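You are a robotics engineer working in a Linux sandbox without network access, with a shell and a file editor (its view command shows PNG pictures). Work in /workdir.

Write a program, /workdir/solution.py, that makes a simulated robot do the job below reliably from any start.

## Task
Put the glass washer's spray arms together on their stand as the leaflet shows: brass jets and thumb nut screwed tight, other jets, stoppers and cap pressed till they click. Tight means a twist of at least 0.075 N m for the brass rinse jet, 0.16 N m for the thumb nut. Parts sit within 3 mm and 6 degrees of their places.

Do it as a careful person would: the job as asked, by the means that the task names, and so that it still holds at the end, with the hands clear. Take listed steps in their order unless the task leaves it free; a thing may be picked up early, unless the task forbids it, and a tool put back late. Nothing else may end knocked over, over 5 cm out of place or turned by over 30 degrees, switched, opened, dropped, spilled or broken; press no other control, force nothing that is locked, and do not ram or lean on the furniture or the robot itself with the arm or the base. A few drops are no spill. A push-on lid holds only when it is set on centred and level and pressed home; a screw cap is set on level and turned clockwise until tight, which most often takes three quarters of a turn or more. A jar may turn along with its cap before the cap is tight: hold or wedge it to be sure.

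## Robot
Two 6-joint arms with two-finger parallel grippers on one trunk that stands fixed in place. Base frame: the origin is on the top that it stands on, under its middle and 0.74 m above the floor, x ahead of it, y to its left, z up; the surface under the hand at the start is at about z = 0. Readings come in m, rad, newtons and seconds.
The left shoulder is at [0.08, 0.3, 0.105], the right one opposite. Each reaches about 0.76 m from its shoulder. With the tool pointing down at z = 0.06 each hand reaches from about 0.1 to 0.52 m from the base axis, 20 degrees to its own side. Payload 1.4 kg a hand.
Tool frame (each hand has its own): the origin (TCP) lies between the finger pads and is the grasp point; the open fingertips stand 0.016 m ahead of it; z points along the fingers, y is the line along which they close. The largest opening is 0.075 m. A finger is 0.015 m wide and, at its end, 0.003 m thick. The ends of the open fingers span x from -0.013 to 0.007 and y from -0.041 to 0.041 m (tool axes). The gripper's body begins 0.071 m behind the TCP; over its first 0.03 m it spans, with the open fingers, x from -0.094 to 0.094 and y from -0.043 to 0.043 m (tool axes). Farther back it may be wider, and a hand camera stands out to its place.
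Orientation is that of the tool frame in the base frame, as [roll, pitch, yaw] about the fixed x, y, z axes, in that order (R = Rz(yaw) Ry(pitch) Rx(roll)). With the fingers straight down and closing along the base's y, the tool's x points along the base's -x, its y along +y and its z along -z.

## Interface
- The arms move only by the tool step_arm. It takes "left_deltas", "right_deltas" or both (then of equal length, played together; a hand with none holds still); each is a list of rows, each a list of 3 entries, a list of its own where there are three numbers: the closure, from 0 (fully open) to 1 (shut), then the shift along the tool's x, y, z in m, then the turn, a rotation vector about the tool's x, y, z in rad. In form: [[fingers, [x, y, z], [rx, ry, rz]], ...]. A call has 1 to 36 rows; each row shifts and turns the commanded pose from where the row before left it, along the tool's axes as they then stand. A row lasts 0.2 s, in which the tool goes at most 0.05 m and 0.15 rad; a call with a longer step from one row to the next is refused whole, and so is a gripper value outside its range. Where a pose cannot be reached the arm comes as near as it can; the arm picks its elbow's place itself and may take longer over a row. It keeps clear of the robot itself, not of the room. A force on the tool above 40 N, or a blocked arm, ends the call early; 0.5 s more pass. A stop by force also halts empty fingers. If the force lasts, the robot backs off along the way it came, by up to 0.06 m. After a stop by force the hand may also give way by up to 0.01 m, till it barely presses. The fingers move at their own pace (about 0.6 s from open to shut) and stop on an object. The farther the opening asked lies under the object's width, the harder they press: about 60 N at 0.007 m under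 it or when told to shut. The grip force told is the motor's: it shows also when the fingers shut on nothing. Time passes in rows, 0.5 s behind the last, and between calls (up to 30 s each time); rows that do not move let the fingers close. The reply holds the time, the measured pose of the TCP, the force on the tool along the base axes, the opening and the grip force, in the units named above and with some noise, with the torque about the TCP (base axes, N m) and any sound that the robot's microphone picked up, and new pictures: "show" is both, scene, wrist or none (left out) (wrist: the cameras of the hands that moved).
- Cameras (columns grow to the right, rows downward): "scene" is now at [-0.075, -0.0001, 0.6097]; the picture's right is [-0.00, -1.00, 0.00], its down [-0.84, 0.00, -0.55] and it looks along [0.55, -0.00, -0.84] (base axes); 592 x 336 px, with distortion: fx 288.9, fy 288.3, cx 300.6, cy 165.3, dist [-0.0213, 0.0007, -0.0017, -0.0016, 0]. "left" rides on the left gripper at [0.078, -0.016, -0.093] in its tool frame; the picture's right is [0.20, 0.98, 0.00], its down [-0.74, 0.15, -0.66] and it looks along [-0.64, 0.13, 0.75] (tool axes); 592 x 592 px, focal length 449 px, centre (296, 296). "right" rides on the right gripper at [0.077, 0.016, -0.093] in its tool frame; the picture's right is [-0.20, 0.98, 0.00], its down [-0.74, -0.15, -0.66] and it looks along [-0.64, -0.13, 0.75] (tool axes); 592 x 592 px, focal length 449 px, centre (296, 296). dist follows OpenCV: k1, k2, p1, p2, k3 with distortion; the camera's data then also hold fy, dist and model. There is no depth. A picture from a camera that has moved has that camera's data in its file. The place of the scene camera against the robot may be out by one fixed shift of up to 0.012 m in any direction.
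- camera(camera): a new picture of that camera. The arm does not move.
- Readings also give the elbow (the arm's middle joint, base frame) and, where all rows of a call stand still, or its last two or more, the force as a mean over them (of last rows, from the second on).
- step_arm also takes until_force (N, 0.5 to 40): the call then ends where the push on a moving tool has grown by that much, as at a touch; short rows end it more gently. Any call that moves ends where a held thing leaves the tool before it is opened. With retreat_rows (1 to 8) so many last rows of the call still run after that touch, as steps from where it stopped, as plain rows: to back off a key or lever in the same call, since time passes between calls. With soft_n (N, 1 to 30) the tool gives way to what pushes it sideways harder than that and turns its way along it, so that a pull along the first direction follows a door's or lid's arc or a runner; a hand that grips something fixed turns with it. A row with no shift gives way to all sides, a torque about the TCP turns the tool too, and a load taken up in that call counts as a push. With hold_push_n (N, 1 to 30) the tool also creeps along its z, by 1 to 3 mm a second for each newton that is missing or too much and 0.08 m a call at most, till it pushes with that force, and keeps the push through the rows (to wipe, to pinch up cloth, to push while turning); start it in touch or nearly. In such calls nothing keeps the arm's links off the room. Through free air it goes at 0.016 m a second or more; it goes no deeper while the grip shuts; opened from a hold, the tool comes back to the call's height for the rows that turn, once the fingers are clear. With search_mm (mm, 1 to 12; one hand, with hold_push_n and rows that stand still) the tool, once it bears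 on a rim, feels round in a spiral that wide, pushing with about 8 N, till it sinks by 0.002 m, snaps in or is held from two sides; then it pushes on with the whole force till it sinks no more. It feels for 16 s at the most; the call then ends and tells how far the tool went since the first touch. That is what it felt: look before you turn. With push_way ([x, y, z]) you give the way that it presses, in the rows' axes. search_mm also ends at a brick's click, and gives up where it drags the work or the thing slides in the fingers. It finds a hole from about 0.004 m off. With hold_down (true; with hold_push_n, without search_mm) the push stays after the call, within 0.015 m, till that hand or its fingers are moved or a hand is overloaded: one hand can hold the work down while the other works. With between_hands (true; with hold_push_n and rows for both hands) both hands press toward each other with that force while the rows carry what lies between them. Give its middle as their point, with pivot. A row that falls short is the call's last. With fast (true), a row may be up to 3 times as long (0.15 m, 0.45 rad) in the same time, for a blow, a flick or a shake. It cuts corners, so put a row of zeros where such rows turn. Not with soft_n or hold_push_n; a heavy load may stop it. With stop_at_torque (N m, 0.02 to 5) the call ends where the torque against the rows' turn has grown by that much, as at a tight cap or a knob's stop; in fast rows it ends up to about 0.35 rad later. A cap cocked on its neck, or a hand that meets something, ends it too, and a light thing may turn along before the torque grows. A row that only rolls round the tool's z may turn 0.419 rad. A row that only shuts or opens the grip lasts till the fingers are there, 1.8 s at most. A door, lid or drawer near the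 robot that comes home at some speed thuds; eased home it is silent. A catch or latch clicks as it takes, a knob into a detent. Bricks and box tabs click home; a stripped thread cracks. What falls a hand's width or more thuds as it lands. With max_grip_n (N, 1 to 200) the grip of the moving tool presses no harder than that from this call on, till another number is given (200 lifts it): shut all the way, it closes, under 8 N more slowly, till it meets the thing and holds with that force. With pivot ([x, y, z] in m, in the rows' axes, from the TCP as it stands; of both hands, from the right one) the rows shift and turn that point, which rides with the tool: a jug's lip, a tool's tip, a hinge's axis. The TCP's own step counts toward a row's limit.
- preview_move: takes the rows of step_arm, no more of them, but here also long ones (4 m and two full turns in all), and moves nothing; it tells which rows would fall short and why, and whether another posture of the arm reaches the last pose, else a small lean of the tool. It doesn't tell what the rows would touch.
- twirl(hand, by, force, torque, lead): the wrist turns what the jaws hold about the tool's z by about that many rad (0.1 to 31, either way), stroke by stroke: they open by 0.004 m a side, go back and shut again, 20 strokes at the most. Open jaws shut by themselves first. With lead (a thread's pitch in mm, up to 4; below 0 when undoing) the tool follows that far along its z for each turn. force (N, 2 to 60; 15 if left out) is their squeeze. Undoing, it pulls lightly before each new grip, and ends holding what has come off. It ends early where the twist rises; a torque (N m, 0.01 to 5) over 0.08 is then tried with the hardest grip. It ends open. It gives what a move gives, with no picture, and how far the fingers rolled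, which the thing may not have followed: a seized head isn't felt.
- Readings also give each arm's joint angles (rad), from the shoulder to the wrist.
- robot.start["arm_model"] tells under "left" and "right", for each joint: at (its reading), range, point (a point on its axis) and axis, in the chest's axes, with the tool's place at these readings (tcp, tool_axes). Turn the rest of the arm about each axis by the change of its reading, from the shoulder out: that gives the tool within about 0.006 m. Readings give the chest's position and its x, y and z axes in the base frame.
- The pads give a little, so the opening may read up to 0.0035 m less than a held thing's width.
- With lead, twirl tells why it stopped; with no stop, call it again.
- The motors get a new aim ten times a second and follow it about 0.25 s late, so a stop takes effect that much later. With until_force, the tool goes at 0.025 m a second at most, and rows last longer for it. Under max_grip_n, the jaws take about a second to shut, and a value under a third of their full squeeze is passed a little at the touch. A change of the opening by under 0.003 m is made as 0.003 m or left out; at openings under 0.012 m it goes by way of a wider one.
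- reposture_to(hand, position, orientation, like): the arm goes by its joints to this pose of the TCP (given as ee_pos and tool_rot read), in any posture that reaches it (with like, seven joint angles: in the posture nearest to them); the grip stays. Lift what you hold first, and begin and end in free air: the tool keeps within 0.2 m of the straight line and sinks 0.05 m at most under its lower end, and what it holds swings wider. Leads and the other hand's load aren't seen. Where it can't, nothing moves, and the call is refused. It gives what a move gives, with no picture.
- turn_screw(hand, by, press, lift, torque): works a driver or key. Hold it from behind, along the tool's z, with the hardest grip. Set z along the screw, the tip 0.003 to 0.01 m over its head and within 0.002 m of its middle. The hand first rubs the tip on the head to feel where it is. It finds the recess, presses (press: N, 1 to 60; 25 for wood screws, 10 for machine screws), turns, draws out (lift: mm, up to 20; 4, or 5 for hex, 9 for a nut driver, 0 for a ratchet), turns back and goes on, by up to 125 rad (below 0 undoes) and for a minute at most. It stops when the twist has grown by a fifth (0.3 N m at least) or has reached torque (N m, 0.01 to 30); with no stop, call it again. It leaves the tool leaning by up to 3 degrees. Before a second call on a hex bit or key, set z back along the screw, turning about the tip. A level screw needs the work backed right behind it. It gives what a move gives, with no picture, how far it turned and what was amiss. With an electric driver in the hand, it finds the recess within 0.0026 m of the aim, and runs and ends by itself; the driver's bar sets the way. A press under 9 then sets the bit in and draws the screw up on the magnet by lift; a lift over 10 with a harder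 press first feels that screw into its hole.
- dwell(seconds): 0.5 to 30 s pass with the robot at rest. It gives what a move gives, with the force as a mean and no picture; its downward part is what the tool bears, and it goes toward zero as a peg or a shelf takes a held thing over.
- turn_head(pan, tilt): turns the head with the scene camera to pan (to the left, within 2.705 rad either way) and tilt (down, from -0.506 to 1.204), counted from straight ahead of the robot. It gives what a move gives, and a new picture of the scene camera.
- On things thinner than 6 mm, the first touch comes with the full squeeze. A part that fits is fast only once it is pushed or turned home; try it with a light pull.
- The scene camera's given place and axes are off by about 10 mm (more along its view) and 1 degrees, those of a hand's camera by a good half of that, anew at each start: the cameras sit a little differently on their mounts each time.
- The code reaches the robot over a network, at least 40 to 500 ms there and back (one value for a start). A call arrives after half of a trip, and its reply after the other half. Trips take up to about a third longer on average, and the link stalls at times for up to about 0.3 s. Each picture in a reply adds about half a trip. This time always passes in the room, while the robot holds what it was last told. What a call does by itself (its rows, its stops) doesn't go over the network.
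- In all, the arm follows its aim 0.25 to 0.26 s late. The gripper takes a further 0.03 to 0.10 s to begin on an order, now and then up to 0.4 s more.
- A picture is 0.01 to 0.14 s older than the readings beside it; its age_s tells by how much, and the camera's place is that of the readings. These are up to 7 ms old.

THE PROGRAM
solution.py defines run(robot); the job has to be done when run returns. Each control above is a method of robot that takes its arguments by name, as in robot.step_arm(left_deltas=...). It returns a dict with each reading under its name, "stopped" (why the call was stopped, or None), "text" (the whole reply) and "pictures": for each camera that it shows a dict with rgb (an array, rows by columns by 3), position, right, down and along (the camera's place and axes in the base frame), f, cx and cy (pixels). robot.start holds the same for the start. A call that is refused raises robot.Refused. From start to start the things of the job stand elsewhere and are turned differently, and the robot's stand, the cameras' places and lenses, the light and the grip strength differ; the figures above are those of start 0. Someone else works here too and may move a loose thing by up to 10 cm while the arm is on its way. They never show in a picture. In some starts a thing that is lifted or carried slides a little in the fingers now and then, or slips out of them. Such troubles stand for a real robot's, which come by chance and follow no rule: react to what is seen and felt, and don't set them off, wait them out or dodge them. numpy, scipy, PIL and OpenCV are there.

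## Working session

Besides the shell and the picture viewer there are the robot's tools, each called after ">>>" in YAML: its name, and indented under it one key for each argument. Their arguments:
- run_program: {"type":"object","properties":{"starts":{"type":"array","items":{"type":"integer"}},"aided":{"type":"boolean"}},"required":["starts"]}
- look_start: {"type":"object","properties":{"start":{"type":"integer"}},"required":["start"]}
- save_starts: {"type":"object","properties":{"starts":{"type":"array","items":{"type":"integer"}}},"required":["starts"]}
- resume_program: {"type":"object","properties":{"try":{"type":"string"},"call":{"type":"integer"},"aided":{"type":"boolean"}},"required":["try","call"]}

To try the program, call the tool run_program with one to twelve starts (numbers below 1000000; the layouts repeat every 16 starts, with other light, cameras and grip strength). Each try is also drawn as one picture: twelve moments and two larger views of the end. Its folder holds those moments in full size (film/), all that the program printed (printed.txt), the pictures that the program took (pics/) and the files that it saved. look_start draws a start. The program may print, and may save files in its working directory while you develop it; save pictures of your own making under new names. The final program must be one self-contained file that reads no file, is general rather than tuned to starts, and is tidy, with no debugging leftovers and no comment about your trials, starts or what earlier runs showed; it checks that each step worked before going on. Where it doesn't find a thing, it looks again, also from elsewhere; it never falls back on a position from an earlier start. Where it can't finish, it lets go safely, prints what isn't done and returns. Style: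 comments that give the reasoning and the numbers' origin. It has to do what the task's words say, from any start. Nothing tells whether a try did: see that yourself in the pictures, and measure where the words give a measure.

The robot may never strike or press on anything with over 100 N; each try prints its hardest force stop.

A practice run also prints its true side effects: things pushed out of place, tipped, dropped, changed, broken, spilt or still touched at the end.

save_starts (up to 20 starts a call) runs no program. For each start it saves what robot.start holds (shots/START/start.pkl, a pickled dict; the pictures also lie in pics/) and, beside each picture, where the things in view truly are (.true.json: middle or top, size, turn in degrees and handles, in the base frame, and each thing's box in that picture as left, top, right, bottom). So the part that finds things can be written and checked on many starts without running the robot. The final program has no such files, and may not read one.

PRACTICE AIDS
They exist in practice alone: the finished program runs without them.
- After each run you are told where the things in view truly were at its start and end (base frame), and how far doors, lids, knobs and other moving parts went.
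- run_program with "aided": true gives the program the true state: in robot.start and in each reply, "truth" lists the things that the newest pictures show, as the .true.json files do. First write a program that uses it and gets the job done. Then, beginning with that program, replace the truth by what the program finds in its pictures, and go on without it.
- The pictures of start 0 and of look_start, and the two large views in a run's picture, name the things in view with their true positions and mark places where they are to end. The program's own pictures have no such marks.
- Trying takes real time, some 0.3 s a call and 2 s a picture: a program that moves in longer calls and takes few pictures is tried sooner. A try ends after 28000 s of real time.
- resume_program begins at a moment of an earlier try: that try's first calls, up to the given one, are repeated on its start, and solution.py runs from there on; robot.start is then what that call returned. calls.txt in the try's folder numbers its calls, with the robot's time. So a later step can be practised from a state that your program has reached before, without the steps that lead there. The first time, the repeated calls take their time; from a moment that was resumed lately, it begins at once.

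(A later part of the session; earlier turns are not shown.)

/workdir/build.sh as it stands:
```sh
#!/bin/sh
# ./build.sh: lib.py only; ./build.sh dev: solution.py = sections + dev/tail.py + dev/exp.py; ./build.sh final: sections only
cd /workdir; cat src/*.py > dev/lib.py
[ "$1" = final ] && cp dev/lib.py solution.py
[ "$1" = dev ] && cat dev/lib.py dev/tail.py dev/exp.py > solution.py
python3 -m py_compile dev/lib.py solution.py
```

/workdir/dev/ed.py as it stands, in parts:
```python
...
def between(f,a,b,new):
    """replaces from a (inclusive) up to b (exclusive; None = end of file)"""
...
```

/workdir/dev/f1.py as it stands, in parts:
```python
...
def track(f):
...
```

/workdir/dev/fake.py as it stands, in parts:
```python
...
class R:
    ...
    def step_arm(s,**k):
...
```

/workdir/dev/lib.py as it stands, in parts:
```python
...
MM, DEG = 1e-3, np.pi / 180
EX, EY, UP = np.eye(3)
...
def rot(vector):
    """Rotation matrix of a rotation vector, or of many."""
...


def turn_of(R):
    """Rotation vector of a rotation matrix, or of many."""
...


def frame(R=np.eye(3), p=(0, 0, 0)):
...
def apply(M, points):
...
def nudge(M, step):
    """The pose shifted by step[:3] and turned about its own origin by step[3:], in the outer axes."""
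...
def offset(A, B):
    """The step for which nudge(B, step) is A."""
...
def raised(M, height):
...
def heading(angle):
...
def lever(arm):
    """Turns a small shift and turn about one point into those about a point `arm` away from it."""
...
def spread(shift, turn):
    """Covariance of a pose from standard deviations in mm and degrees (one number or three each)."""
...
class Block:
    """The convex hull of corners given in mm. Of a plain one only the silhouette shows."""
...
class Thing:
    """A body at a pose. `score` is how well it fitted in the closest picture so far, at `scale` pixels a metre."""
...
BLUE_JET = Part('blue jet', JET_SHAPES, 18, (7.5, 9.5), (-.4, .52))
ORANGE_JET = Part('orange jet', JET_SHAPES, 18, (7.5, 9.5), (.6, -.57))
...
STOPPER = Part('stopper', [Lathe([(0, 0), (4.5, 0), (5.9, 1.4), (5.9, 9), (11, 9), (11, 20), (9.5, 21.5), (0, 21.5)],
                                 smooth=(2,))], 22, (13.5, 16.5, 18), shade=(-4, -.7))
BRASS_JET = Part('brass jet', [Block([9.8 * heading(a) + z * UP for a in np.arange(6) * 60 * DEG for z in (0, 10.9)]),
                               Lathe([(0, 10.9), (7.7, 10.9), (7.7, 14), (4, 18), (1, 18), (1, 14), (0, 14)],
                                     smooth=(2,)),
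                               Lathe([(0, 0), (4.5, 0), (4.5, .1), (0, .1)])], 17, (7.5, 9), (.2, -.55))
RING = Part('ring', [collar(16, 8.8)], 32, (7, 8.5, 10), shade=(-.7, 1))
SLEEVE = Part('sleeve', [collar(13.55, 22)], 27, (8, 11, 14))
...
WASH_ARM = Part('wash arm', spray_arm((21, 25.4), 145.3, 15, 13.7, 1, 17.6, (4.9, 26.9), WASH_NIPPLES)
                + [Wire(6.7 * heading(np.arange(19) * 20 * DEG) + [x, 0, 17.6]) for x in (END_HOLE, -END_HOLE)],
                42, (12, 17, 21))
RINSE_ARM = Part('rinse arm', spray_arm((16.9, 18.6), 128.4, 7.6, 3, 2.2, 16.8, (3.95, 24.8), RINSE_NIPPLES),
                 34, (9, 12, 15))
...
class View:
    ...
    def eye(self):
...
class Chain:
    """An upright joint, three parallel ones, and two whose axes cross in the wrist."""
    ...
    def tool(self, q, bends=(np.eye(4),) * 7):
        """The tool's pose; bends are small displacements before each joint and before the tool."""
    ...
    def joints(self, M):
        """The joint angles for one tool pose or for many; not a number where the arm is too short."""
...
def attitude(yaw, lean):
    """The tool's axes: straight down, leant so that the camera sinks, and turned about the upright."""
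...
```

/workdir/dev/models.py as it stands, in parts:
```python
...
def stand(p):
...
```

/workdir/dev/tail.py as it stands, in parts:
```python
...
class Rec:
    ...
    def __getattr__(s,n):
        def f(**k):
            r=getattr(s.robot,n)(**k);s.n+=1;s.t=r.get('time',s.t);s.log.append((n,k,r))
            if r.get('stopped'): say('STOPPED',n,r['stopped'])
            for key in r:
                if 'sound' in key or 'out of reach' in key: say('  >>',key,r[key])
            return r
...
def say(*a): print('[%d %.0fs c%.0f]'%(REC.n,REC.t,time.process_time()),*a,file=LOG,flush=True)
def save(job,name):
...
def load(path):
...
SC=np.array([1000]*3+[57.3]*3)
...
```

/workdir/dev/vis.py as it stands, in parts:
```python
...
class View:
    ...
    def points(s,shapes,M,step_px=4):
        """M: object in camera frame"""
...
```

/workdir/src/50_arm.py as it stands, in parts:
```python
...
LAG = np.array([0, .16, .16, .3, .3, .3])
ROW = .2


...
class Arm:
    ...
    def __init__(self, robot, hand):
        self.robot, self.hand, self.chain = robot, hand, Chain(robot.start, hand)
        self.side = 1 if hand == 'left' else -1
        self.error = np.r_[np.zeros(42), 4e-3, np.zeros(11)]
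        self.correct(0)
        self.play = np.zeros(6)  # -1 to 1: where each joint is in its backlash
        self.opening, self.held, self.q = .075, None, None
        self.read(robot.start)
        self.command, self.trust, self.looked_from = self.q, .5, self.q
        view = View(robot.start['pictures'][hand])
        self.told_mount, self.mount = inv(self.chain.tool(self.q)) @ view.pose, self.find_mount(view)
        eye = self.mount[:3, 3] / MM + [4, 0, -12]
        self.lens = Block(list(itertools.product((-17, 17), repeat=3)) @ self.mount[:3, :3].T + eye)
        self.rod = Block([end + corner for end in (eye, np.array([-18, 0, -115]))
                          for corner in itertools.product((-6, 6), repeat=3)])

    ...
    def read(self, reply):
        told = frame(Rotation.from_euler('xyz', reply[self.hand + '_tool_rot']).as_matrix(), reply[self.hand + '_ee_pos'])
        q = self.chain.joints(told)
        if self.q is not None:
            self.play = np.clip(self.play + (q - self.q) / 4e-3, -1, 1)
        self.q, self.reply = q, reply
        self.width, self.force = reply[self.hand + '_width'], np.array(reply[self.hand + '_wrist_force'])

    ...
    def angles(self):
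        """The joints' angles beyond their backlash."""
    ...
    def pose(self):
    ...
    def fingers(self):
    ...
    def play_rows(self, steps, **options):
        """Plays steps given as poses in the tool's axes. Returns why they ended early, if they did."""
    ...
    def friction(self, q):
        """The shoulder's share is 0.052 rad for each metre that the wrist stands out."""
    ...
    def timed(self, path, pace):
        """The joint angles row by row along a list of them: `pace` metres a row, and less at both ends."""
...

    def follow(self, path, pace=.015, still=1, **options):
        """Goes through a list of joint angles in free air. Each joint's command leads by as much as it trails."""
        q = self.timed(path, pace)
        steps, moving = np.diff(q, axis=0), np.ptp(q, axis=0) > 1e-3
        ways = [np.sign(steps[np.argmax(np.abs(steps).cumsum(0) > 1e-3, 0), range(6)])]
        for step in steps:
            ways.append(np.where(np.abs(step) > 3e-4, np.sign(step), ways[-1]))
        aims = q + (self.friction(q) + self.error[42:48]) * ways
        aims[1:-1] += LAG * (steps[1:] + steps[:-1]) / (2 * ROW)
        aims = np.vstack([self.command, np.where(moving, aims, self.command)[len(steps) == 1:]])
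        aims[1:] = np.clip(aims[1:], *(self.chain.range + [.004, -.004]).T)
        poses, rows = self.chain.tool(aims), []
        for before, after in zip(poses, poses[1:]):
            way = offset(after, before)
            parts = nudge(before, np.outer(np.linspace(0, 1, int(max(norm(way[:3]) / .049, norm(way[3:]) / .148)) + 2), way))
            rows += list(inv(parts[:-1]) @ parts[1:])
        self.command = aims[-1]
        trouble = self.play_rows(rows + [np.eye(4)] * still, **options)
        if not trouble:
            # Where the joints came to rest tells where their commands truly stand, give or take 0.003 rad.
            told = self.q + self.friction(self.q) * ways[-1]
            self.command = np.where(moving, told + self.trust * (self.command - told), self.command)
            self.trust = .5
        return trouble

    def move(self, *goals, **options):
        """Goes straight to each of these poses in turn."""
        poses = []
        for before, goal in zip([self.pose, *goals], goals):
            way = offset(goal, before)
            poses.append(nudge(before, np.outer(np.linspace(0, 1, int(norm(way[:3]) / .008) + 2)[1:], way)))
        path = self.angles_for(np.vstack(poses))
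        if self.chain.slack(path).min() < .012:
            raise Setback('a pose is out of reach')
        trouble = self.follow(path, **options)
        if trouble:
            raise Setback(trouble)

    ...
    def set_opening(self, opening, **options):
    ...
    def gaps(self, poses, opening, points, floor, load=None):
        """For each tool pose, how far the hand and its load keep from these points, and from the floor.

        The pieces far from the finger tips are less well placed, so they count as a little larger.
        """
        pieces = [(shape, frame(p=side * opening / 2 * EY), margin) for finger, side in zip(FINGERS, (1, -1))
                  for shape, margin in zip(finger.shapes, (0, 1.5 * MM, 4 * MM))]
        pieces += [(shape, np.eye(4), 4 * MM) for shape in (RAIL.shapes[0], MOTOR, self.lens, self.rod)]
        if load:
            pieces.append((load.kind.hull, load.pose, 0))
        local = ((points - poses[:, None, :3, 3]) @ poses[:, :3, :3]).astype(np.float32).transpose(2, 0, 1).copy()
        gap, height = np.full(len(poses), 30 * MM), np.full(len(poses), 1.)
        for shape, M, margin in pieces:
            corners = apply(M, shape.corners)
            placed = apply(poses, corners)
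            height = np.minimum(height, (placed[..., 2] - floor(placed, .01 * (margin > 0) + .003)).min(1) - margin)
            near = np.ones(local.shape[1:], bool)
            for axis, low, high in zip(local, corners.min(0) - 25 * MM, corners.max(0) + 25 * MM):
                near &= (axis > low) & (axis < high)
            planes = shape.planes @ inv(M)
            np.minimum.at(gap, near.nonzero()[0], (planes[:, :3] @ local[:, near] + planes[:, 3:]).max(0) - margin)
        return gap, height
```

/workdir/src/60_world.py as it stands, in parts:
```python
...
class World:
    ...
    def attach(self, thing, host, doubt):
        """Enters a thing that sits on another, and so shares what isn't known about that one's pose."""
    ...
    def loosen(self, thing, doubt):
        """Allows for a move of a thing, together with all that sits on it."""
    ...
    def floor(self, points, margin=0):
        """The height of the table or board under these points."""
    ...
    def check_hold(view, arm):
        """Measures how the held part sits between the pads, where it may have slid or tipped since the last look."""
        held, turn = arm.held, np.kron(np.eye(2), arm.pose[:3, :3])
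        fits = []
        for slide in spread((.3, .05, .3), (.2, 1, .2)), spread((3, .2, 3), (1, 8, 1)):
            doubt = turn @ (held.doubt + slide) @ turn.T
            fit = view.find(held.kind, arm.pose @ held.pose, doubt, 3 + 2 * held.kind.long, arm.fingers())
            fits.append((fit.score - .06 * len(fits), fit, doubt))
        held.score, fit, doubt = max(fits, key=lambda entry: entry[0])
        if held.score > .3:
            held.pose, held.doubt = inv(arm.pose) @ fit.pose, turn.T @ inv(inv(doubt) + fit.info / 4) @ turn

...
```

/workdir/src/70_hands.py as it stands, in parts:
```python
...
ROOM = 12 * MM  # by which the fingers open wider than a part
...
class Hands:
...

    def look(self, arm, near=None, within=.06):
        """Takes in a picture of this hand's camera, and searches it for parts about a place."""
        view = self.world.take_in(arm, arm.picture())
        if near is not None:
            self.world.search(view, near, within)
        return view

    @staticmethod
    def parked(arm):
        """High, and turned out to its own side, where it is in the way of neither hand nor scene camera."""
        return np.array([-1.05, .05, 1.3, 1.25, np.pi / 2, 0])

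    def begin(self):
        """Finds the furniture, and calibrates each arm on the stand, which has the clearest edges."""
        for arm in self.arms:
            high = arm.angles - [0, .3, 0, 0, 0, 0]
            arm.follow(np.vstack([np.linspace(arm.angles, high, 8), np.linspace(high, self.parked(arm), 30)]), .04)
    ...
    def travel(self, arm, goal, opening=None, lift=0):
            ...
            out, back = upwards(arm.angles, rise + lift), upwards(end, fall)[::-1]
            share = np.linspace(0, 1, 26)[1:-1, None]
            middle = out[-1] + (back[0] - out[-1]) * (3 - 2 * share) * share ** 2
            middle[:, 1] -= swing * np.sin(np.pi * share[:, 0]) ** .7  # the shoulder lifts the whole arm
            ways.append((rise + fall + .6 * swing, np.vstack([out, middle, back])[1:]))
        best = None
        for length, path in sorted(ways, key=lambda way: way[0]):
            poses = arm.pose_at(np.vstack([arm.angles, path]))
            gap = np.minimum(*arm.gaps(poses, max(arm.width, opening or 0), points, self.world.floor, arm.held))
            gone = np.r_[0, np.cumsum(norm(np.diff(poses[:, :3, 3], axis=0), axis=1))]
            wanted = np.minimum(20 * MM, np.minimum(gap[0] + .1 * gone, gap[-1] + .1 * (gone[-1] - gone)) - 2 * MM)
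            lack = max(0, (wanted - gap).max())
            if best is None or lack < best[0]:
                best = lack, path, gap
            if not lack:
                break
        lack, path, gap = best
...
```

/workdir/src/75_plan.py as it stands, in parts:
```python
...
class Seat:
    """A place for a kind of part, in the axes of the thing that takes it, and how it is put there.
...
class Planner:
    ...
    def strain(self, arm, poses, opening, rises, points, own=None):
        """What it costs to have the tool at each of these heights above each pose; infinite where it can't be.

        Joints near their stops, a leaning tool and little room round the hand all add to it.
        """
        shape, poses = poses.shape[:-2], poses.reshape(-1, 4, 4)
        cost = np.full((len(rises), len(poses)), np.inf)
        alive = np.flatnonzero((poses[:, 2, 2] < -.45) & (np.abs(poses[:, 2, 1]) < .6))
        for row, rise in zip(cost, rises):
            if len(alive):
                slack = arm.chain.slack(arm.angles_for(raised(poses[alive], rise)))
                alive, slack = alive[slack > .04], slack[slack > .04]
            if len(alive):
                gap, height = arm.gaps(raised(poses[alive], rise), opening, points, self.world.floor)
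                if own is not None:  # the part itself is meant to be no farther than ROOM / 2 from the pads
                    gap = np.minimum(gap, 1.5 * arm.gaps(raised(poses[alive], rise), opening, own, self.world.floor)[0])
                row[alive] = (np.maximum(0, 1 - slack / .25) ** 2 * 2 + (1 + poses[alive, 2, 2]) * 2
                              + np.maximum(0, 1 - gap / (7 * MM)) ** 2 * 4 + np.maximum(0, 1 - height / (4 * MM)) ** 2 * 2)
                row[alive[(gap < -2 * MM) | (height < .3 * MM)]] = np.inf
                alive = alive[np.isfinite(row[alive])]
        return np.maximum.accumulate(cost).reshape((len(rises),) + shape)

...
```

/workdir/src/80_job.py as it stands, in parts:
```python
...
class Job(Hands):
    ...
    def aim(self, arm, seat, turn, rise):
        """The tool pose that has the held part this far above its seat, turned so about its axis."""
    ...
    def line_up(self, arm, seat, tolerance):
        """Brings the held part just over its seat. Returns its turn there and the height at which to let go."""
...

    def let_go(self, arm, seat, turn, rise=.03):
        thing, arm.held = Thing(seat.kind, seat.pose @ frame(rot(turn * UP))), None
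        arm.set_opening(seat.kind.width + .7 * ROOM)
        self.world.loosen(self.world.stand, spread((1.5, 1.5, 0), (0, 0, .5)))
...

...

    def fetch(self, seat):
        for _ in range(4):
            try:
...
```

```bash
cd /workdir && cut -c1-300 runs/016_start0/log.txt
```

```text
[100 181s c1] down went [ -0.7   0.  -10.    0.    0.1  -0. ] F None [-0.05, 0.07, -0.02] e [ -6.  16.  12. -12.   9.   8.] 0.0163
[100 181s c1] [[-0.15 -0.04 -0.29 -0.24  0.07  0.04]
 [ 0.27 -0.02 -0.11 -0.09 -0.17  0.01]
 [ 0.   -0.28 -0.26 -0.02 -0.05  0.  ]]
[101 182s c1] 3 went [-0.3 -0.3 -0.5 -0.1  0.1 -0. ] F [-0.95, 0.24, 4.81] [-0.04, 0.02, -0.04] e [-5. 26. 21. -7. 21.  7.] 0.0163
[102 184s c1] 6 went [-0.5 -0.6 -1.  -0.2  0.2 -0. ] F [-0.13, 0.68, 7.81] [-0.04, 0.03, 0.0] e [-6. 35. 30. -3. 33.  6.] 0.0163
[103 185s c1] 9 went [-0.8 -0.7 -1.7 -0.2  0.2 -0. ] F [-0.53, 1.25, 10.68] [-0.03, 0.03, -0.05] e [-6. 45. 38.  3. 48.  6.] 0.0163
[104 187s c1] 12 went [-1.1 -0.9 -2.3 -0.3  0.5  0.1] F [-0.98, 0.65, 13.36] [0.02, -0.01, -0.03] e [-4. 53. 48.  7. 63.  7.] 0.0163
[105 188s c1] 15 went [-1.3 -0.9 -3.3 -0.2  0.5  0. ] F [1.21, 1.36, 17.27] [0.05, 0.02, 0.03] e [-4. 63. 54. 16. 78.  6.] 0.0163
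[106 190s c1] 18 went [-1.8 -1.1 -3.7 -0.3  0.6 -0. ] F [-0.46, 0.48, 18.24] [0.08, 0.06, 0.04] e [-6. 73. 63. 19. 91.  3.] 0.0163
[107 191s c1] 21 went [-2.6 -1.4 -4.7 -0.4  0.8  0.1] F [-0.22, 0.93, 21.41] [0.05, 0.0, 0.03] e [ -5.  83.  69.  25. 105.   5.] 0.0163
[108 193s c1] 24 went [-4.1 -2.  -7.4 -0.6  1.4  0. ] F [-0.49, 1.59, 22.36] [0.08, -0.04, 0.01] e [ -6.  87.  75.  29. 118.   3.] 0.0163
[109 194s c1] 27 went [-4.6 -2.1 -9.1 -0.7  1.8  0.1] F [0.28, 0.56, 24.3] [0.15, 0.02, 0.01] e [ -5.  92.  84.  34. 134.   3.] 0.0163
[110 196s c1] 30 went [-4.8 -2.2 -9.4 -0.7  1.9  0.1] F [0.32, 1.04, 27.01] [0.09, -0.02, 0.02] e [ -4. 101.  94.  38. 149.   4.] 0.0163
[111 197s c1] 33 went [-4.9 -2.3 -9.7 -0.8  1.8  0.1] F [0.69, 1.7, 29.61] [0.13, 0.01, -0.02] e [ -6. 112. 102.  43. 161.   2.] 0.0163
[112 199s c1] 15 went [-1.6 -0.9 -3.1 -0.3  0.5 -0. ] F [-0.09, 0.32, 17.23] [0.02, -0.01, -0.02] e [-4. 62. 54. 13. 79.  5.] 0.0163
[113 200s c1] 5 went [-0.6 -0.4 -2.  -0.1  0.3  0.1] F [-2.15, -0.26, 7.09] [0.03, -0.03, 0.0] e [-4. 28. 24. -2. 33.  9.] 0.0163
[114 202s c1] 0 went [-0.1 -0.2 -0.9  0.1  0.1  0.1] F [0.04, 0.16, 3.39] [0.0, -0.01, -0.04] e [ -3.  13.   9. -10.  12.  11.] 0.0163
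[115 203s c1] -3 went [ 0.1  0.3 -0.4  0.3  0.1  0. ] F [-0.61, 0.01, 1.25] [0.0, -0.04, 0.01] e [ -3.   3.   0. -14.   2.  11.] 0.0163
[116 205s c1] -6 went [ 0.5  0.8 -0.1  0.4 -0.1  0. ] F [0.38, 0.46, -0.69] [-0.01, 0.03, 0.07] e [ -3.  -6. -10. -16. -11.  11.] 0.0163
[117 206s c1] 0 went [ 0.2  0.3 -1.   0.2  0.1  0. ] F [0.52, 0.62, 1.13] [0.01, 0.01, 0.04] e [-3. 13.  9. -8. 14. 10.] 0.0163
[117 206s c1] end
```

```bash
cd /workdir && python3 - <<'E'
import pickle
for f in '016_start0','015_start0','012_start0':
  s,L=pickle.load(open(f'runs/{f}/log.pkl','rb'));K0=set(s)
  for i,(n,k,r) in enumerate(L):
    x={a:b for a,b in r.items() if a not in K0 and 'mean' not in a and 'allow' not in a}
    if x: print(f,i,n,x)
E
cat runs/016_start0/printed.txt | head; python3 -c "
import pickle
s,L=pickle.load(open('/workdir/runs/016_start0/log.pkl','rb'));print(L[8][2]['text'])"
```

```text
016_start0 5 step_arm {'heard': 'snap'}
015_start0 2 camera {'taken': ''}
015_start0 8 camera {'taken': ''}
015_start0 14 camera {'taken': ''}
015_start0 17 camera {'taken': ''}
015_start0 20 camera {'taken': ''}
015_start0 22 camera {'taken': ''}
015_start0 27 camera {'taken': ''}
015_start0 31 camera {'taken': ''}
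015_start0 33 camera {'taken': ''}
015_start0 34 step_arm {'the right tool went since the first touch': [0.0, 0.0002, -0.0002]}
015_start0 36 camera {'taken': ''}
015_start0 37 step_arm {'right hand out of reach, approached as far as the arm can': "row 1 (row 1: the arm can't take that pose from this posture; short by 0.0 m and 0.07 rad)"}
015_start0 39 camera {'taken': ''}
012_start0 4 camera {'taken': ''}
012_start0 6 camera {'taken': ''}
012_start0 8 camera {'taken': ''}
012_start0 11 camera {'taken': ''}
012_start0 13 camera {'taken': ''}
012_start0 15 camera {'taken': ''}
012_start0 17 camera {'taken': ''}
012_start0 22 camera {'taken': ''}
012_start0 34 camera {'taken': ''}
012_start0 36 camera {'taken': ''}
012_start0 40 camera {'taken': ''}
012_start0 46 camera {'taken': ''}
012_start0 48 camera {'taken': ''}
012_start0 51 camera {'taken': ''}
012_start0 56 camera {'taken': ''}
012_start0 64 camera {'taken': ''}
012_start0 66 camera {'taken': ''}
012_start0 72 camera {'taken': ''}
012_start0 81 camera {'taken': ''}
012_start0 83 camera {'taken': ''}
time: 192.7
left_ee_pos: [0.4119, 0.2986, 0.2512]
left_tool_rot: [3.12, 0.517, 3.126]
left_wrist_force: [0.9, -0.3, 1.2]
left_mean force: [1.51, -0.04, 1.07]
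left_torque: [0.0, 0.04, -0.05]
left_width: 0.0509
left_grip_force: 0.0
left_joint angles: [0.014, 0.101, 0.0, 1.241, 1.285, 1.592, -0.002]
left_elbow: [0.1071, 0.299, 0.368]
right_ee_pos: [0.3226, -0.1575, 0.0727]
right_tool_rot: [3.117, -0.001, 1.834]
right_wrist_force: [-0.8, 1.3, 22.8]
right_mean force: [-0.49, 1.59, 22.36]
right_torque: [0.08, -0.04, 0.01]
right_width: 0.0163
right_grip_force: 60.5
right_joint angles: [0.349, 0.075, 0.0, 1.957, 1.086, 1.571, 1.658]
right_elbow: [0.097, -0.286, 0.368]
right joints allow a turn about the tool's z of: [0.349, -3.84]
chest position: [-0.0, 0.0002, 0.1049]
chest axes: [[1.0, 0.0, 0.0002], [0.0, 1.0, -0.0001], [-0.0002, 0.0001, 1.0]]
head pan, tilt: [-0.002, 0.88]
```

View /workdir/runs/016_start0/film.png

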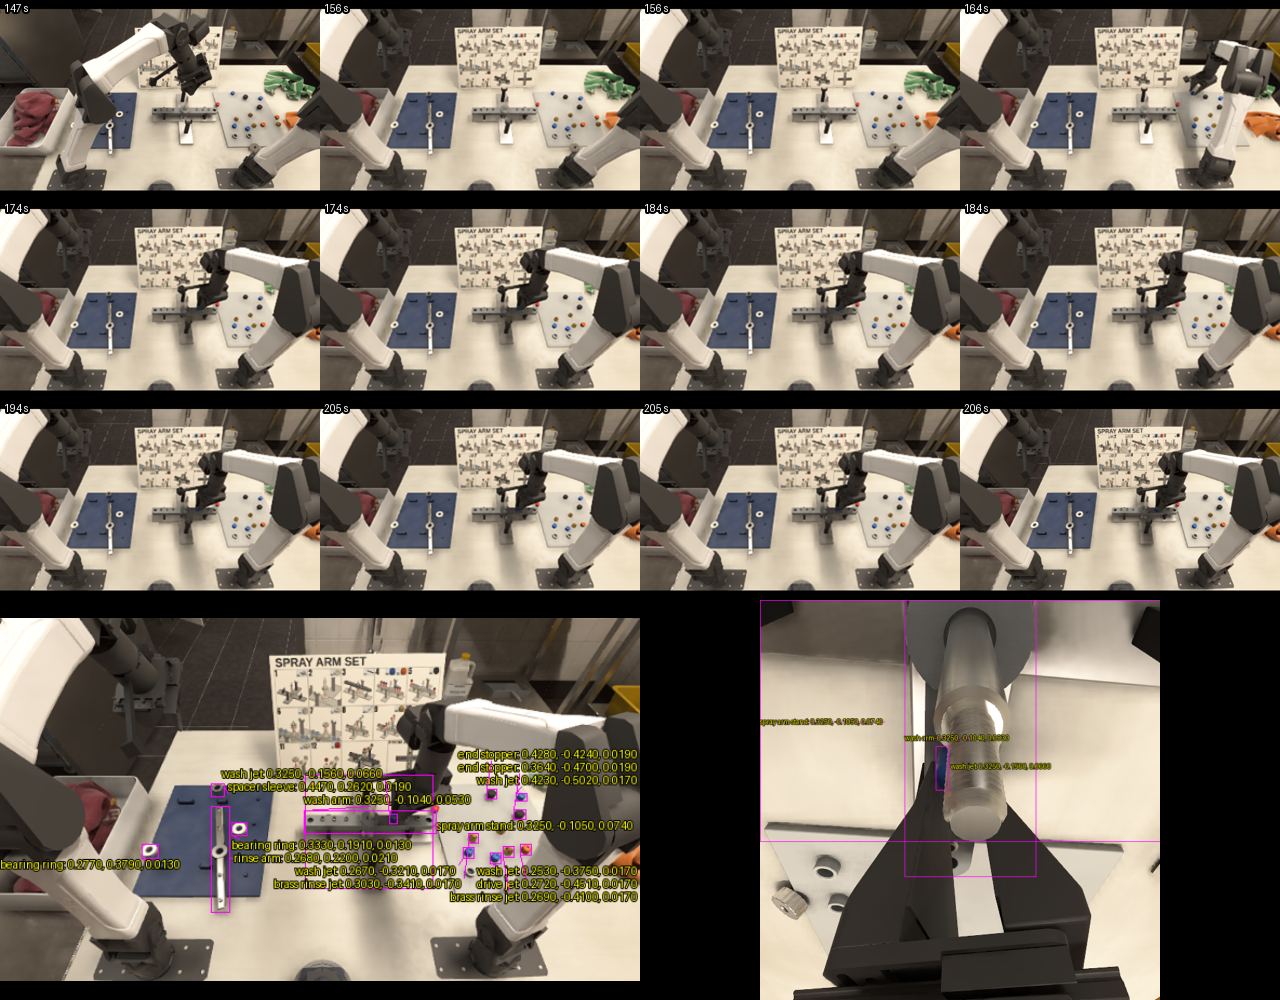

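```bash
cd /workdir
cat > tmp/p.py <<'E'
import sys;sys.path.insert(0,'dev');from ed import *
f='src/50_arm.py'
sub(f,'''ROW = .2
''','''STIFFNESS = np.array([80, 80, 80, 10, 10, 10])  # N m for each rad that a joint is held back from its command
ROW = .2
''')
sub(f,"self.opening, self.held, self.q = .075, None, None","self.opening, self.held, self.q, self.heard = .075, None, None, ''")
sub(f,"        self.q, self.reply = q, reply\n","        self.q, self.reply, self.heard = q, reply, self.heard + str(reply.get('heard', ''))\n")
between(f,'    def follow(','    def move(','''    def lead(self, aims, still=0, **options):
        """Takes the joints' command through these angles, a row each, or more where one would be too long."""
        aims = np.clip(aims, *(self.chain.range + [.004, -.004]).T)
        poses, rows = self.chain.tool(np.vstack([self.command, aims])), []
        for before, after in zip(poses, poses[1:]):
            way = offset(after, before)
            parts = nudge(before, np.outer(np.linspace(0, 1, int(max(norm(way[:3]) / .049, norm(way[3:]) / .148)) + 2), way))
            rows += list(inv(parts[:-1]) @ parts[1:])
        self.command = aims[-1]
        return self.play_rows(rows + [np.eye(4)] * still, **options)

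    def follow(self, path, pace=.015, still=1, free=True, **options):
        """Goes through a list of joint angles. Each joint's command leads by as much as the joint trails."""
        q = self.timed(path, pace)
        steps, moving = np.diff(q, axis=0), np.ptp(q, axis=0) > 1e-3
        ways = [np.sign(steps[np.argmax(np.abs(steps).cumsum(0) > 1e-3, 0), range(6)])]
        for step in steps:
            ways.append(np.where(np.abs(step) > 3e-4, np.sign(step), ways[-1]))
        aims = q + (self.friction(q) + self.error[42:48]) * ways
        aims[1:-1] += LAG * (steps[1:] + steps[:-1]) / (2 * ROW)
        trouble = self.lead(np.where(moving, aims, self.command)[len(steps) == 1:], still, **options)
        if free and not trouble:
            # In free air, where the joints come to rest tells where their commands stand, give or take 0.003 rad.
            told = self.q + self.friction(self.q) * ways[-1]
            self.command = np.where(moving, told + self.trust * (self.command - told), self.command)
            self.trust = .5
        return trouble

    def load(self, force, twist=0):
        """By how much the command must pass the joints for the held part to push down and to twist clockwise."""
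        rates = lever(self.pose[:3, :3] @ self.held.pose[:3, 3]) @ self.chain.rates(self.q)[1]
        return -(force * rates[2] + twist * rates[5]) / STIFFNESS

''')
between(f,'''        local = ((points''',None,'''        local = ((points - poses[:, None, :3, 3]) @ poses[:, :3, :3]).astype(np.float32).transpose(2, 0, 1).copy()

        def distance(shape, M):
            corners, planes = apply(M, shape.corners), shape.planes @ inv(M)
            near, least = np.ones(local.shape[1:], bool), np.full(len(poses), 30 * MM)
            for axis, low, high in zip(local, corners.min(0) - 25 * MM, corners.max(0) + 25 * MM):
                near &= (axis > low) & (axis < high)
            np.minimum.at(least, near.nonzero()[0], (planes[:, :3] @ local[:, near] + planes[:, 3:]).max(0))
            return least

        gap, height = np.min([distance(shape, M) - margin for shape, M, margin in pieces], 0), 1
        for shape, M, margin in pieces:
            placed = apply(poses @ M, shape.corners)
            height = np.minimum(height, (placed[..., 2] - floor(placed, .01 * (margin > 0) + .003)).min(1) - margin)
        return gap, height, distance(self.sight, np.eye(4))


''')
sub(f,'''how far the hand and its load keep from these points, and from the floor.
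''','''how far the hand and its load keep from these points and from the floor, and how far
        the points keep from the camera's line of sight to the pads.
''')
sub(f,'''        self.rod = Block(''','''        self.sight = Block([eye, *itertools.product((8, 18), (-8, 8), (-3, 0))])
        self.rod = Block(''')
f='src/70_hands.py'
sub(f,'self.world.floor, arm.held))','self.world.floor, arm.held)[:2])')
f='src/75_plan.py'
sub(f,'gap, height = arm.gaps(','gap, height, sight = arm.gaps(')
sub(f,'''np.maximum(0, 1 - height / (4 * MM)) ** 2 * 2)''','''np.maximum(0, 1 - height / (4 * MM)) ** 2 * 2
                              + (rise >= rises[1]) * np.clip(1 - sight / (4 * MM), 0, 1))''')
sub(f,'Joints near their stops, a leaning tool and little room round the hand all add to it.','Joints near their stops, a leaning tool, little room round the hand and a blocked view all add to it.')
f='src/60_world.py'
sub(f,'''    @staticmethod
    def check_hold(view, arm):''','''    def check_hold(self, view, arm):''')
sub(f,'''        fits = []
        for slide''','''        fits, others = [], arm.fingers() + [thing for thing in [self.stand, *self.built]]
        for slide''')
sub(f,"arm.fingers() + [thing for thing in [self.stand, *self.built]]","[*arm.fingers(), self.stand, *self.built]")
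sub(f,"3 + 2 * held.kind.long, arm.fingers())","3 + 2 * held.kind.long, others)")
f='src/80_job.py'
between(f,'    def let_go','    def fetch','''    def short_of(self, arm, seat):
        """How far the held part still is above its seat."""
        return (inv(seat.pose) @ arm.pose @ arm.held.pose)[2, 3]

    def lower(self, arm, seat, turn, rise):
        """Lowers the held part along the seat's axis. Where it meets something the soft joints give way."""
        arm.move(self.aim(arm, seat, turn, rise), pace=.008, free=False)
        say('down', (offset(arm.pose, self.aim(arm, seat, turn, rise)) * SC).round(1), arm.force)
        return self.short_of(arm, seat) - rise

    def let_go(self, arm, seat, turn):
        thing, arm.held = Thing(seat.kind, seat.pose @ frame(rot(turn * UP))), None
        arm.set_opening(seat.kind.width + .7 * ROOM)
        self.world.loosen(self.world.stand, spread((1, 1, 0), (0, 0, .4)))
        self.world.attach(thing, seat.host, spread((.3, .3, 1), (.4, .4, .6)))
        arm.move(raised(arm.pose, .025))
        view = self.look(arm)
        say('placed', (offset(thing.pose, seat.pose) * SC).round(1), 'z %.1f' % (1000 * (inv(self.world.stand.pose) @ thing.pose)[2, 3]), view.fits[thing].score if thing in view.fits else None)
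        return thing

    def slip_on(self, arm, seat):
        turn, rise = self.line_up(arm, seat, 1.5 * MM)
        top = arm.pose
        self.lower(arm, seat, turn, max(rise, seat.depth - 33 * MM))
        self.lower(arm, seat, turn, rise)
        thing = self.let_go(arm, seat, turn)
        if top[2, 3] > arm.pose[2, 3] + .005:
            arm.move(top)
        return thing

    def press_on(self, arm, seat):
        turn, _ = self.line_up(arm, seat, 1.1 * MM)
        arm.heard = ''
        self.lower(arm, seat, turn, -MM)
        rest = arm.command
        for force in 10, 15, 20, 25, 30, 35:
            arm.lead(rest + np.outer([.5, 1, 1, 1, .5, 0], arm.load(force)))
            say('pressed', force, self.short_of(arm, seat) * 1000, arm.force, arm.heard)
            if 'snap' in arm.heard:
                break
        return self.let_go(arm, seat, turn)

''')
sub('dev/tail.py',"if 'sound' in key or","if 'heard' in key or")
E
python3 tmp/p.py; cat > dev/exp.py <<'E'
def experiment(robot):
    job=Job(robot);job.begin();w=job.world;S=w.stand;save(job,'begun')
    def slip(kind,z,R=np.eye(3)):
        seat=Seat(kind,'slip',S,(0,0,z),148-z,R);t=job.slip_on(job.fetch(seat),seat);save(job,kind.name);return t
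    def press(kind,host,at):
        seat=Seat(kind,'press',host,at,9);t=job.press_on(job.fetch(seat),seat);save(job,kind.name);return t
    slip(RING,27.5);wash=slip(WASH_ARM,37)
    press(BLUE_JET,wash,(52.3,0,17.9));press(ORANGE_JET,wash,(-104.7,0,17.9));press(STOPPER,wash,(130.6,0,8.6))
    slip(SLEEVE,62.4);slip(RING,85);rinse=slip(RINSE_ARM,94,rot(np.pi/2*UP))
    seat=Seat(BRASS_JET,'screw',rinse,(58.5,0,16.8),8);arm=job.fetch(seat);job.dbg=seat,*job.line_up(arm,seat,1*MM);save(job,'brass')
E
./build.sh dev; python3 dev/fake.py 0 | tail -5
```

```text
  File "solution.py", line 1529, in line_up
  File "solution.py", line 1524, in aim
AttributeError: 'NoneType' object has no attribute 'held'
[81 253s c60] end
Traceback (most recent call last):
  File "solution.py", line 1529, in line_up
  File "solution.py", line 1524, in aim
AttributeError: 'NoneType' object has no attribute 'held'
```

>>> run_program:
  starts: [0]

```text
start 0: the program ran to its end; ended at 90 s after 31 calls; force stops 1, the hardest at 44 N; side effects: wa ring2 is still touched; picture: runs/017_start0/film.png
truly, at the start (base frame, m): spray arm stand middle [0.325, -0.105, 0.074], turned -90.0 degrees; bearing ring middle [0.277, 0.379, 0.013], turned -76.0 degrees; bearing ring middle [0.333, 0.191, 0.013], turned 28.0 degrees; bearing ring middle [0.369, 0.134, 0.013], turned 164.0 degrees; spacer sleeve middle [0.447, 0.262, 0.019], turned -85.0 degrees; wash arm middle [0.325, 0.335, 0.032], turned 0.0 degrees; rinse arm middle [0.268, 0.22, 0.021], turned 103.0 degrees; drive jet middle [0.314, -0.539, 0.009], turned 84.0 degrees; wash jet middle [0.423, -0.502, 0.017], turned 110.0 degrees; wash jet middle [0.459, -0.37, 0.017], turned -27.0 degrees; wash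 jet middle [0.253, -0.375, 0.017], turned 70.0 degrees; wash jet middle [0.267, -0.321, 0.017], turned 116.0 degrees; drive jet middle [0.272, -0.451, 0.017], turned -96.0 degrees; end stopper middle [0.364, -0.47, 0.019], turned -178.0 degrees; end stopper middle [0.428, -0.424, 0.019], turned 156.0 degrees; brass rinse jet middle [0.269, -0.41, 0.017], turned -9.0 degrees
truly, at the end (base frame, m): spray arm stand middle [0.325, -0.105, 0.074], turned -90.0 degrees; bearing ring middle [0.277, 0.379, 0.013], turned -76.0 degrees; bearing ring middle [0.333, 0.191, 0.013], turned 28.0 degrees; bearing ring middle [0.328, -0.103, 0.129], turned 156.0 degrees; spacer sleeve middle [0.447, 0.262, 0.019], turned -85.0 degrees; wash arm middle [0.325, 0.335, 0.032], turned 0.0 degrees; rinse arm middle [0.268, 0.22, 0.021], turned 103.0 degrees; wash jet middle [0.423, -0.502, 0.017], turned 110.0 degrees; wash jet middle [0.459, -0.37, 0.017], turned -27.0 degrees; wash jet middle [0.253, -0.375, 0.017], turned 70.0 degrees; wash jet middle [0.267, -0.321, 0.017], turned 116.0 degrees; drive jet middle [0.272, -0.451, 0.017], turned -96.0 degrees; end stopper middle [0.364, -0.47, 0.019], turned -178.0 degrees; end stopper middle [0.428, -0.424, 0.019], turned 156.0 degrees; brass rinse jet middle [0.269, -0.41, 0.017], turned -9.0 degrees; brass rinse jet middle [0.303, -0.341, 0.017], turned -180.0 degrees
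Traceback (most recent call last):
  File "solution.py", line 1554, in lower
    arm.move(self.aim(arm, seat, turn, rise), pace=.008, free=False)
    ~~~~~~~~^^^^^^^^^^^^^^^^^^^^^^^^^^^^^^^^^^^^^^^^^^^^^^^^^^^^^^^^
  File "solution.py", line 799, in move
    raise Setback(trouble)
<run_path>.Setback: stopped in row 14 (right hand): the force on the tool passed its limit at 44 N (the readings are from after the stop); the commanded pose is now the measured one
```

```bash
cd /workdir && grep -v "look\|at grasp\|put cost" runs/017_start0/log.txt | cut -c1-150
```

```text
[16 52s c24] plan ring(365,136,12 t0 s0.00) right slip
[17 65s c24] arrived [ 0.8  2.8  3.6  0.9 -0.1 -0.7]
[24 75s c26] width 0.03 60.2
[25 79s c27] arrived [-7.3 -0.3 -6.4 -0.5  1.6  1.1]
[27 82s c27] moved [ 4.8  1.7  1.4  0.3 -1.  -0.4]
[29 84s c28] miss True [-0.7  0.1 -0.7 -0.3  0.7  0.9]
[30 87s c28] down [ 2.1  0.4  8.2  0.6 -0.8  0.2] [ 1.8 -3.2  9.9]
[31 90s c28] STOPPED step_arm stopped in row 14 (right hand): the force on the tool passed its limit at 44 N (the readings are from after the stop); t
Traceback (most recent call last):
  File "solution.py", line 1648, in run
    try: experiment(REC)
         ~~~~~~~~~~^^^^^
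  File "solution.py", line 1658, in experiment
    slip(RING,27.5);wash=slip(WASH_ARM,37)
    ~~~~^^^^^^^^^^^
  File "solution.py", line 1655, in slip
    seat=Seat(kind,'slip',S,(0,0,z),148-z,R);t=job.slip_on(job.fetch(seat),seat);save(job,kind.name);return t
                                               ~~~~~~~~~~~^^^^^^^^^^^^^^^^^^^^^^
  File "solution.py", line 1572, in slip_on
    self.lower(arm, seat, turn, rise)
    ~~~~~~~~~~^^^^^^^^^^^^^^^^^^^^^^^
  File "solution.py", line 1554, in lower
    arm.move(self.aim(arm, seat, turn, rise), pace=.008, free=False)
    ~~~~~~~~^^^^^^^^^^^^^^^^^^^^^^^^^^^^^^^^^^^^^^^^^^^^^^^^^^^^^^^^
  File "solution.py", line 799, in move
    raise Setback(trouble)
<run_path>.Setback: stopped in row 14 (right hand): the force on the tool passed its limit at 44 N (the readings are from after the stop); the command
[31 90s c28] end
```

```bash
cd /workdir && cat > dev/f9.py <<'E'
from f1 import *
o=track(sys.argv[1])[sys.argv[2]]
for i,cs,q,q2,w in o:
    last=[np.sign(d[abs(d)>1e-4][-1]) if (abs(d)>1e-4).any() else 0 for d in np.diff(cs,axis=0).T]
    print('%3d %2d'%(i,len(cs)-1),*['| %5d %s e%4d'%((q2-q)[j]*1000,' +-'[int(last[j])],(cs[-1]-q2)[j]*1000) for j in range(6)])
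E
cd dev; python3 f9.py ../runs/017_start0 right;  python3 f9.py ../runs/017_start0 left; grep "at grasp\|look" ../runs/017_start0/log.txt | cut -c1-170 | tail -7
```

```text
  1 17 |    43 + e   5 |  -335 + e -16 |   -87 + e -13 |  -124 + e  -9 |   -21 + e   2 |  1095 - e -12
 11 19 |  1686 + e   9 |    25 - e   9 |   184 - e  14 |   173 - e   6 |    15 - e   7 |   -27 + e  -3
 13 12 |   338 + e   6 |  -222 + e -15 |   211 - e   9 |   -62 + e  -4 |    19 - e   6 |  -545 + e   4
 15 13 |  -485 - e  -9 |   316 - e  17 |  -329 + e -25 |    19 - e  16 |   -23 + e -10 |   597 - e  -5
 17 20 |   288 + e   5 |   750 + e -26 |  -530 - e  10 |  -166 + e   5 |  -350 + e  -1 |  1829 - e  -7
 19  8 |     2 + e   8 |    21 - e  16 |    81 - e  20 |   -74 + e -12 |    16 - e   7 |   -34 + e  -3
 20  2 |     1 + e  10 |    -2 + e  24 |     4 - e -19 |    -8   e  -4 |     1   e   5 |     0   e  -3
 21  2 |     2 + e   9 |     6   e  17 |    -8 + e  -9 |    -8   e   3 |    -1   e   7 |    -1   e  -2
 22  2 |     0   e  10 |   -18 - e -24 |    27 + e  -3 |    -4 + e   8 |     0   e   6 |     0   e  -2
 23  2 |     1   e   9 |     2 + e  27 |    -9 - e -21 |    -3 + e  12 |    -1   e   8 |     1   e  -3
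 24  1 |     0   e   8 |     8   e  19 |   -16   e  -5 |     6   e   5 |     0   e   7 |     0   e  -2
 25 14 |  -452 - e  -9 |  -781 + e  13 |   630 - e -13 |   314 - e   0 |   -21 + e -11 |  -344 + e   1
 27  7 |   -22 - e  -6 |    -5 + e -20 |    12 - e   7 |   -51 + e  -2 |    -4 + e -12 |    47 - e   5
 28  4 |     0   e  -5 |   -16 - e -18 |    19 + e   7 |     0 - e  -3 |     0   e -12 |    -1   e   7
 30  9 |     7 + e   9 |    11 - e  18 |   102 - e  29 |  -111 + e -25 |    -2 - e  14 |   -21 + e  -2
  2 16 | -1058 - e  -9 |  -390 + e -14 |   -46 + e  -8 |  -113 + e -16 |    20 - e   0 |   -14 + e  -8
  4 24 |  2034 + e   0 |   538 - e   6 |  -504 + e   4 |   158 - e   2 |   -18 + e   1 |    20 + e -10
  6 12 |   286 + e   7 |  -192 + e -18 |   291 - e   3 |   -43 + e  -4 |    42 - e  12 |  -666 + e   9
  8 13 |  -432 - e  -6 |   209 - e  20 |  -308 + e -19 |   -81 + e   0 |   -18 + e -10 |   673 - e  -8
 10 13 |  -846 - e  -5 |  -560 + e  -4 |   515 - e   2 |   -33 + e -10 |   -17 + e -10 |   -39 + e  -6
[14 47s c15] look r d=[-4.2 -5.3 -2.2  0.   0.5 -0.5] STAND:0.62 ARM_B:0.49
[16 52s c16] look r d=[ 0.5  0.2  0.2 -0.1 -0.1  0. ] STAND:0.53 JET_B:0.50
[18 65s c26] look r d=[ 1.5 -2.6 -0.9 -0.3 -0.1 -0.5] ARM_B:0.70
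[19 69s c26] at grasp [ 0.4 -3.1 -1.8 -0.5 -0.2  0.7] [ 0.  -0.2  1.3]
[23 74s c26] at grasp [ 0.3  0.4  0.7  0.4 -1.1  1. ] [-4.6 -5.  -0.7]
[26 79s c27] look r d=[-1.4  1.8  0.8  0.2 -0.2 -0.2] STAND:0.64 JET_B:0.57 HELD 0.55 p[-1.1 -0.1 22.9] ax[ 0.35 -0.02 -0.94]
[29 84s c28] look r d=[-0.1 -0.  -0.1  0.   0.   0. ] STAND:0.63 HELD 0.56 p[-1.2 -0.1 23.2] ax[ 0.34 -0.01 -0.94]
```

```bash
cd /workdir && cat > dev/exp.py <<'E'
V=[None,[1.6,-1.4,1.2,-1.0,.8,-.6,.3],[3,-2.5,2,-1.5,1,-.5],[2.4,-2.2,2,-1.8,1.6,-1.4,1.2,-1,.8,-.6,.4],[1.6,1.6,-1.3,-1.3,1,1,-.7,-.7,.4],[2,2,-1.7,-1.7,1.4,1.4,-1.1,-1.1,.8,.8,-.5,-.5]]
def experiment(robot):
    rng=np.random.default_rng(int(abs(robot.start['left_ee_pos'][0])*1e5));H={};out=[]
    told=lambda r,h:frame(Rotation.from_euler('xyz',r[h+'_tool_rot']).as_matrix(),r[h+'_ee_pos'])
    for h in 'left','right':
        ch=Chain(robot.start,h);H[h]=[ch,ch.joints(told(robot.start,h))]
    def go(aims):
        k={}
        for h,(ch,c) in H.items():
            P=ch.tool(np.vstack([c,aims[h]]));H[h][1]=aims[h][-1]
            k[h+'_deltas']=[[0,s[:3,3].tolist(),turn_of(s[:3,:3]).tolist()] for s in inv(P[:-1])@P[1:]]
        r=robot.step_arm(**k);return {h:H[h][0].joints(told(r,h)) for h in H}
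    go({h:np.linspace(H[h][1],H[h][1]-[0,.3,0,0,0,0],6)[1:] for h in H})
    F=np.array([5.5,16,12,10.5,10,10])*1e-3*[1,1,-1,1,1,1]
    mid={}
    for h,(ch,c) in H.items():
        a=(.15 if h=='left' else -.25);mid[h]=ch.joints(frame(attitude(a,.25),ch.points[0]*[1,1,0]+.33*heading(a)+.14*UP))
    q=go({h:np.linspace(H[h][1],mid[h],17)[1:] for h in H})
    for rep in range(9):
      for v,amps in enumerate(V):
        g={h:np.clip(q[h]+rng.choice([3,6,10,15],6)*rng.choice([-1e-3,1e-3],6),mid[h]-.06,mid[h]+.06) for h in H}
        if amps is None: aims={h:np.array([q[h]+abs(F)*np.sign(g[h]-q[h])*.7,(q[h]+g[h])/2+abs(F)*np.sign(g[h]-q[h])]+[g[h]+abs(F)*np.sign(g[h]-q[h])]*3+[g[h]]) for h in H}
        else: aims={h:g[h]+np.outer(amps+[0],F) for h in H}
        q0=q;q=go(aims)
        for h in H: out.append((v,h=='left',*((q[h]-g[h])*1000),*((g[h]-q0[h])*1000)))
    np.save('out.npy',out)
E
./build.sh dev
```

```text
(no output)
```

>>> run_program:
  starts: [0,1]

```text
start 0: the program ran to its end; ended at 144 s after 56 calls; force stops 0; side effects: none; picture: runs/018_start0/film.png
truly, at the start (base frame, m): spray arm stand middle [0.325, -0.105, 0.074], turned -90.0 degrees; bearing ring middle [0.277, 0.379, 0.013], turned -76.0 degrees; bearing ring middle [0.333, 0.191, 0.013], turned 28.0 degrees; bearing ring middle [0.369, 0.134, 0.013], turned 164.0 degrees; spacer sleeve middle [0.447, 0.262, 0.019], turned -85.0 degrees; wash arm middle [0.325, 0.335, 0.032], turned 0.0 degrees; rinse arm middle [0.268, 0.22, 0.021], turned 103.0 degrees; drive jet middle [0.314, -0.539, 0.009], turned 84.0 degrees; wash jet middle [0.423, -0.502, 0.017], turned 110.0 degrees; wash jet middle [0.459, -0.37, 0.017], turned -27.0 degrees; wash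 jet middle [0.253, -0.375, 0.017], turned 70.0 degrees; wash jet middle [0.267, -0.321, 0.017], turned 116.0 degrees; drive jet middle [0.272, -0.451, 0.017], turned -96.0 degrees; end stopper middle [0.364, -0.47, 0.019], turned -178.0 degrees; end stopper middle [0.428, -0.424, 0.019], turned 156.0 degrees; brass rinse jet middle [0.269, -0.41, 0.017], turned -9.0 degrees
truly, at the end (base frame, m): spray arm stand middle [0.325, -0.105, 0.074], turned -90.0 degrees; bearing ring middle [0.277, 0.379, 0.013], turned -76.0 degrees; bearing ring middle [0.333, 0.191, 0.013], turned 28.0 degrees; bearing ring middle [0.369, 0.134, 0.013], turned 164.0 degrees; spacer sleeve middle [0.447, 0.262, 0.019], turned -85.0 degrees; wash arm middle [0.325, 0.335, 0.032], turned 0.0 degrees; rinse arm middle [0.268, 0.22, 0.021], turned 103.0 degrees; wash jet middle [0.423, -0.502, 0.017], turned 110.0 degrees; wash jet middle [0.459, -0.37, 0.017], turned -27.0 degrees; wash jet middle [0.253, -0.375, 0.017], turned 70.0 degrees; wash jet middle [0.267, -0.321, 0.017], turned 116.0 degrees; drive jet middle [0.272, -0.451, 0.017], turned -96.0 degrees; end stopper middle [0.364, -0.47, 0.019], turned -178.0 degrees; end stopper middle [0.428, -0.424, 0.019], turned 156.0 degrees; brass rinse jet middle [0.269, -0.41, 0.017], turned -9.0 degrees; brass rinse jet middle [0.303, -0.341, 0.017], turned -180.0 degrees

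start 1: the program ran to its end; ended at 148 s after 56 calls; force stops 0; side effects: none; picture: runs/018_start1/film.png
truly, at the start (base frame, m): spray arm stand middle [0.325, -0.105, 0.074], turned -90.0 degrees; bearing ring middle [0.163, 0.251, 0.009], turned -49.0 degrees; bearing ring middle [0.278, 0.134, 0.013], turned 36.0 degrees; bearing ring middle [0.275, 0.078, 0.005], turned -161.0 degrees; spacer sleeve middle [0.434, 0.199, 0.019], turned -104.0 degrees; wash arm middle [0.325, 0.335, 0.032], turned 0.0 degrees; rinse arm middle [0.325, 0.245, 0.031], turned -90.0 degrees; drive jet middle [0.443, -0.408, 0.017], turned 12.0 degrees; wash jet middle [0.309, -0.525, 0.017], turned 160.0 degrees; wash jet middle [0.426, -0.323, 0.017], turned -42.0 degrees; wash jet middle [0.361, -0.464, 0.017], turned -43.0 degrees; wash jet middle [0.243, -0.31, 0.017], turned -74.0 degrees; drive jet middle [0.25, -0.39, 0.017], turned 109.0 degrees; end stopper middle [0.185, -0.308, 0.019], turned -105.0 degrees; end stopper middle [0.468, -0.337, 0.019], turned -32.0 degrees; brass rinse jet middle [0.329, -0.348, 0.017], turned -40.0 degrees
truly, at the end (base frame, m): spray arm stand middle [0.325, -0.105, 0.074], turned -90.0 degrees; bearing ring middle [0.163, 0.251, 0.009], turned -49.0 degrees; bearing ring middle [0.278, 0.134, 0.013], turned 36.0 degrees; bearing ring middle [0.275, 0.078, 0.005], turned -161.0 degrees; spacer sleeve middle [0.434, 0.199, 0.019], turned -104.0 degrees; wash arm middle [0.325, 0.335, 0.032], turned 0.0 degrees; rinse arm middle [0.325, 0.245, 0.031], turned -90.0 degrees; drive jet middle [0.443, -0.408, 0.017], turned 12.0 degrees; wash jet middle [0.309, -0.525, 0.017], turned 160.0 degrees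; wash jet middle [0.426, -0.323, 0.017], turned -42.0 degrees; wash jet middle [0.361, -0.464, 0.017], turned -43.0 degrees; wash jet middle [0.243, -0.31, 0.017], turned -74.0 degrees; drive jet middle [0.25, -0.39, 0.017], turned 109.0 degrees; end stopper middle [0.185, -0.308, 0.019], turned -105.0 degrees; end stopper middle [0.468, -0.337, 0.019], turned -32.0 degrees; brass rinse jet middle [0.329, -0.348, 0.017], turned -40.0 degrees
```

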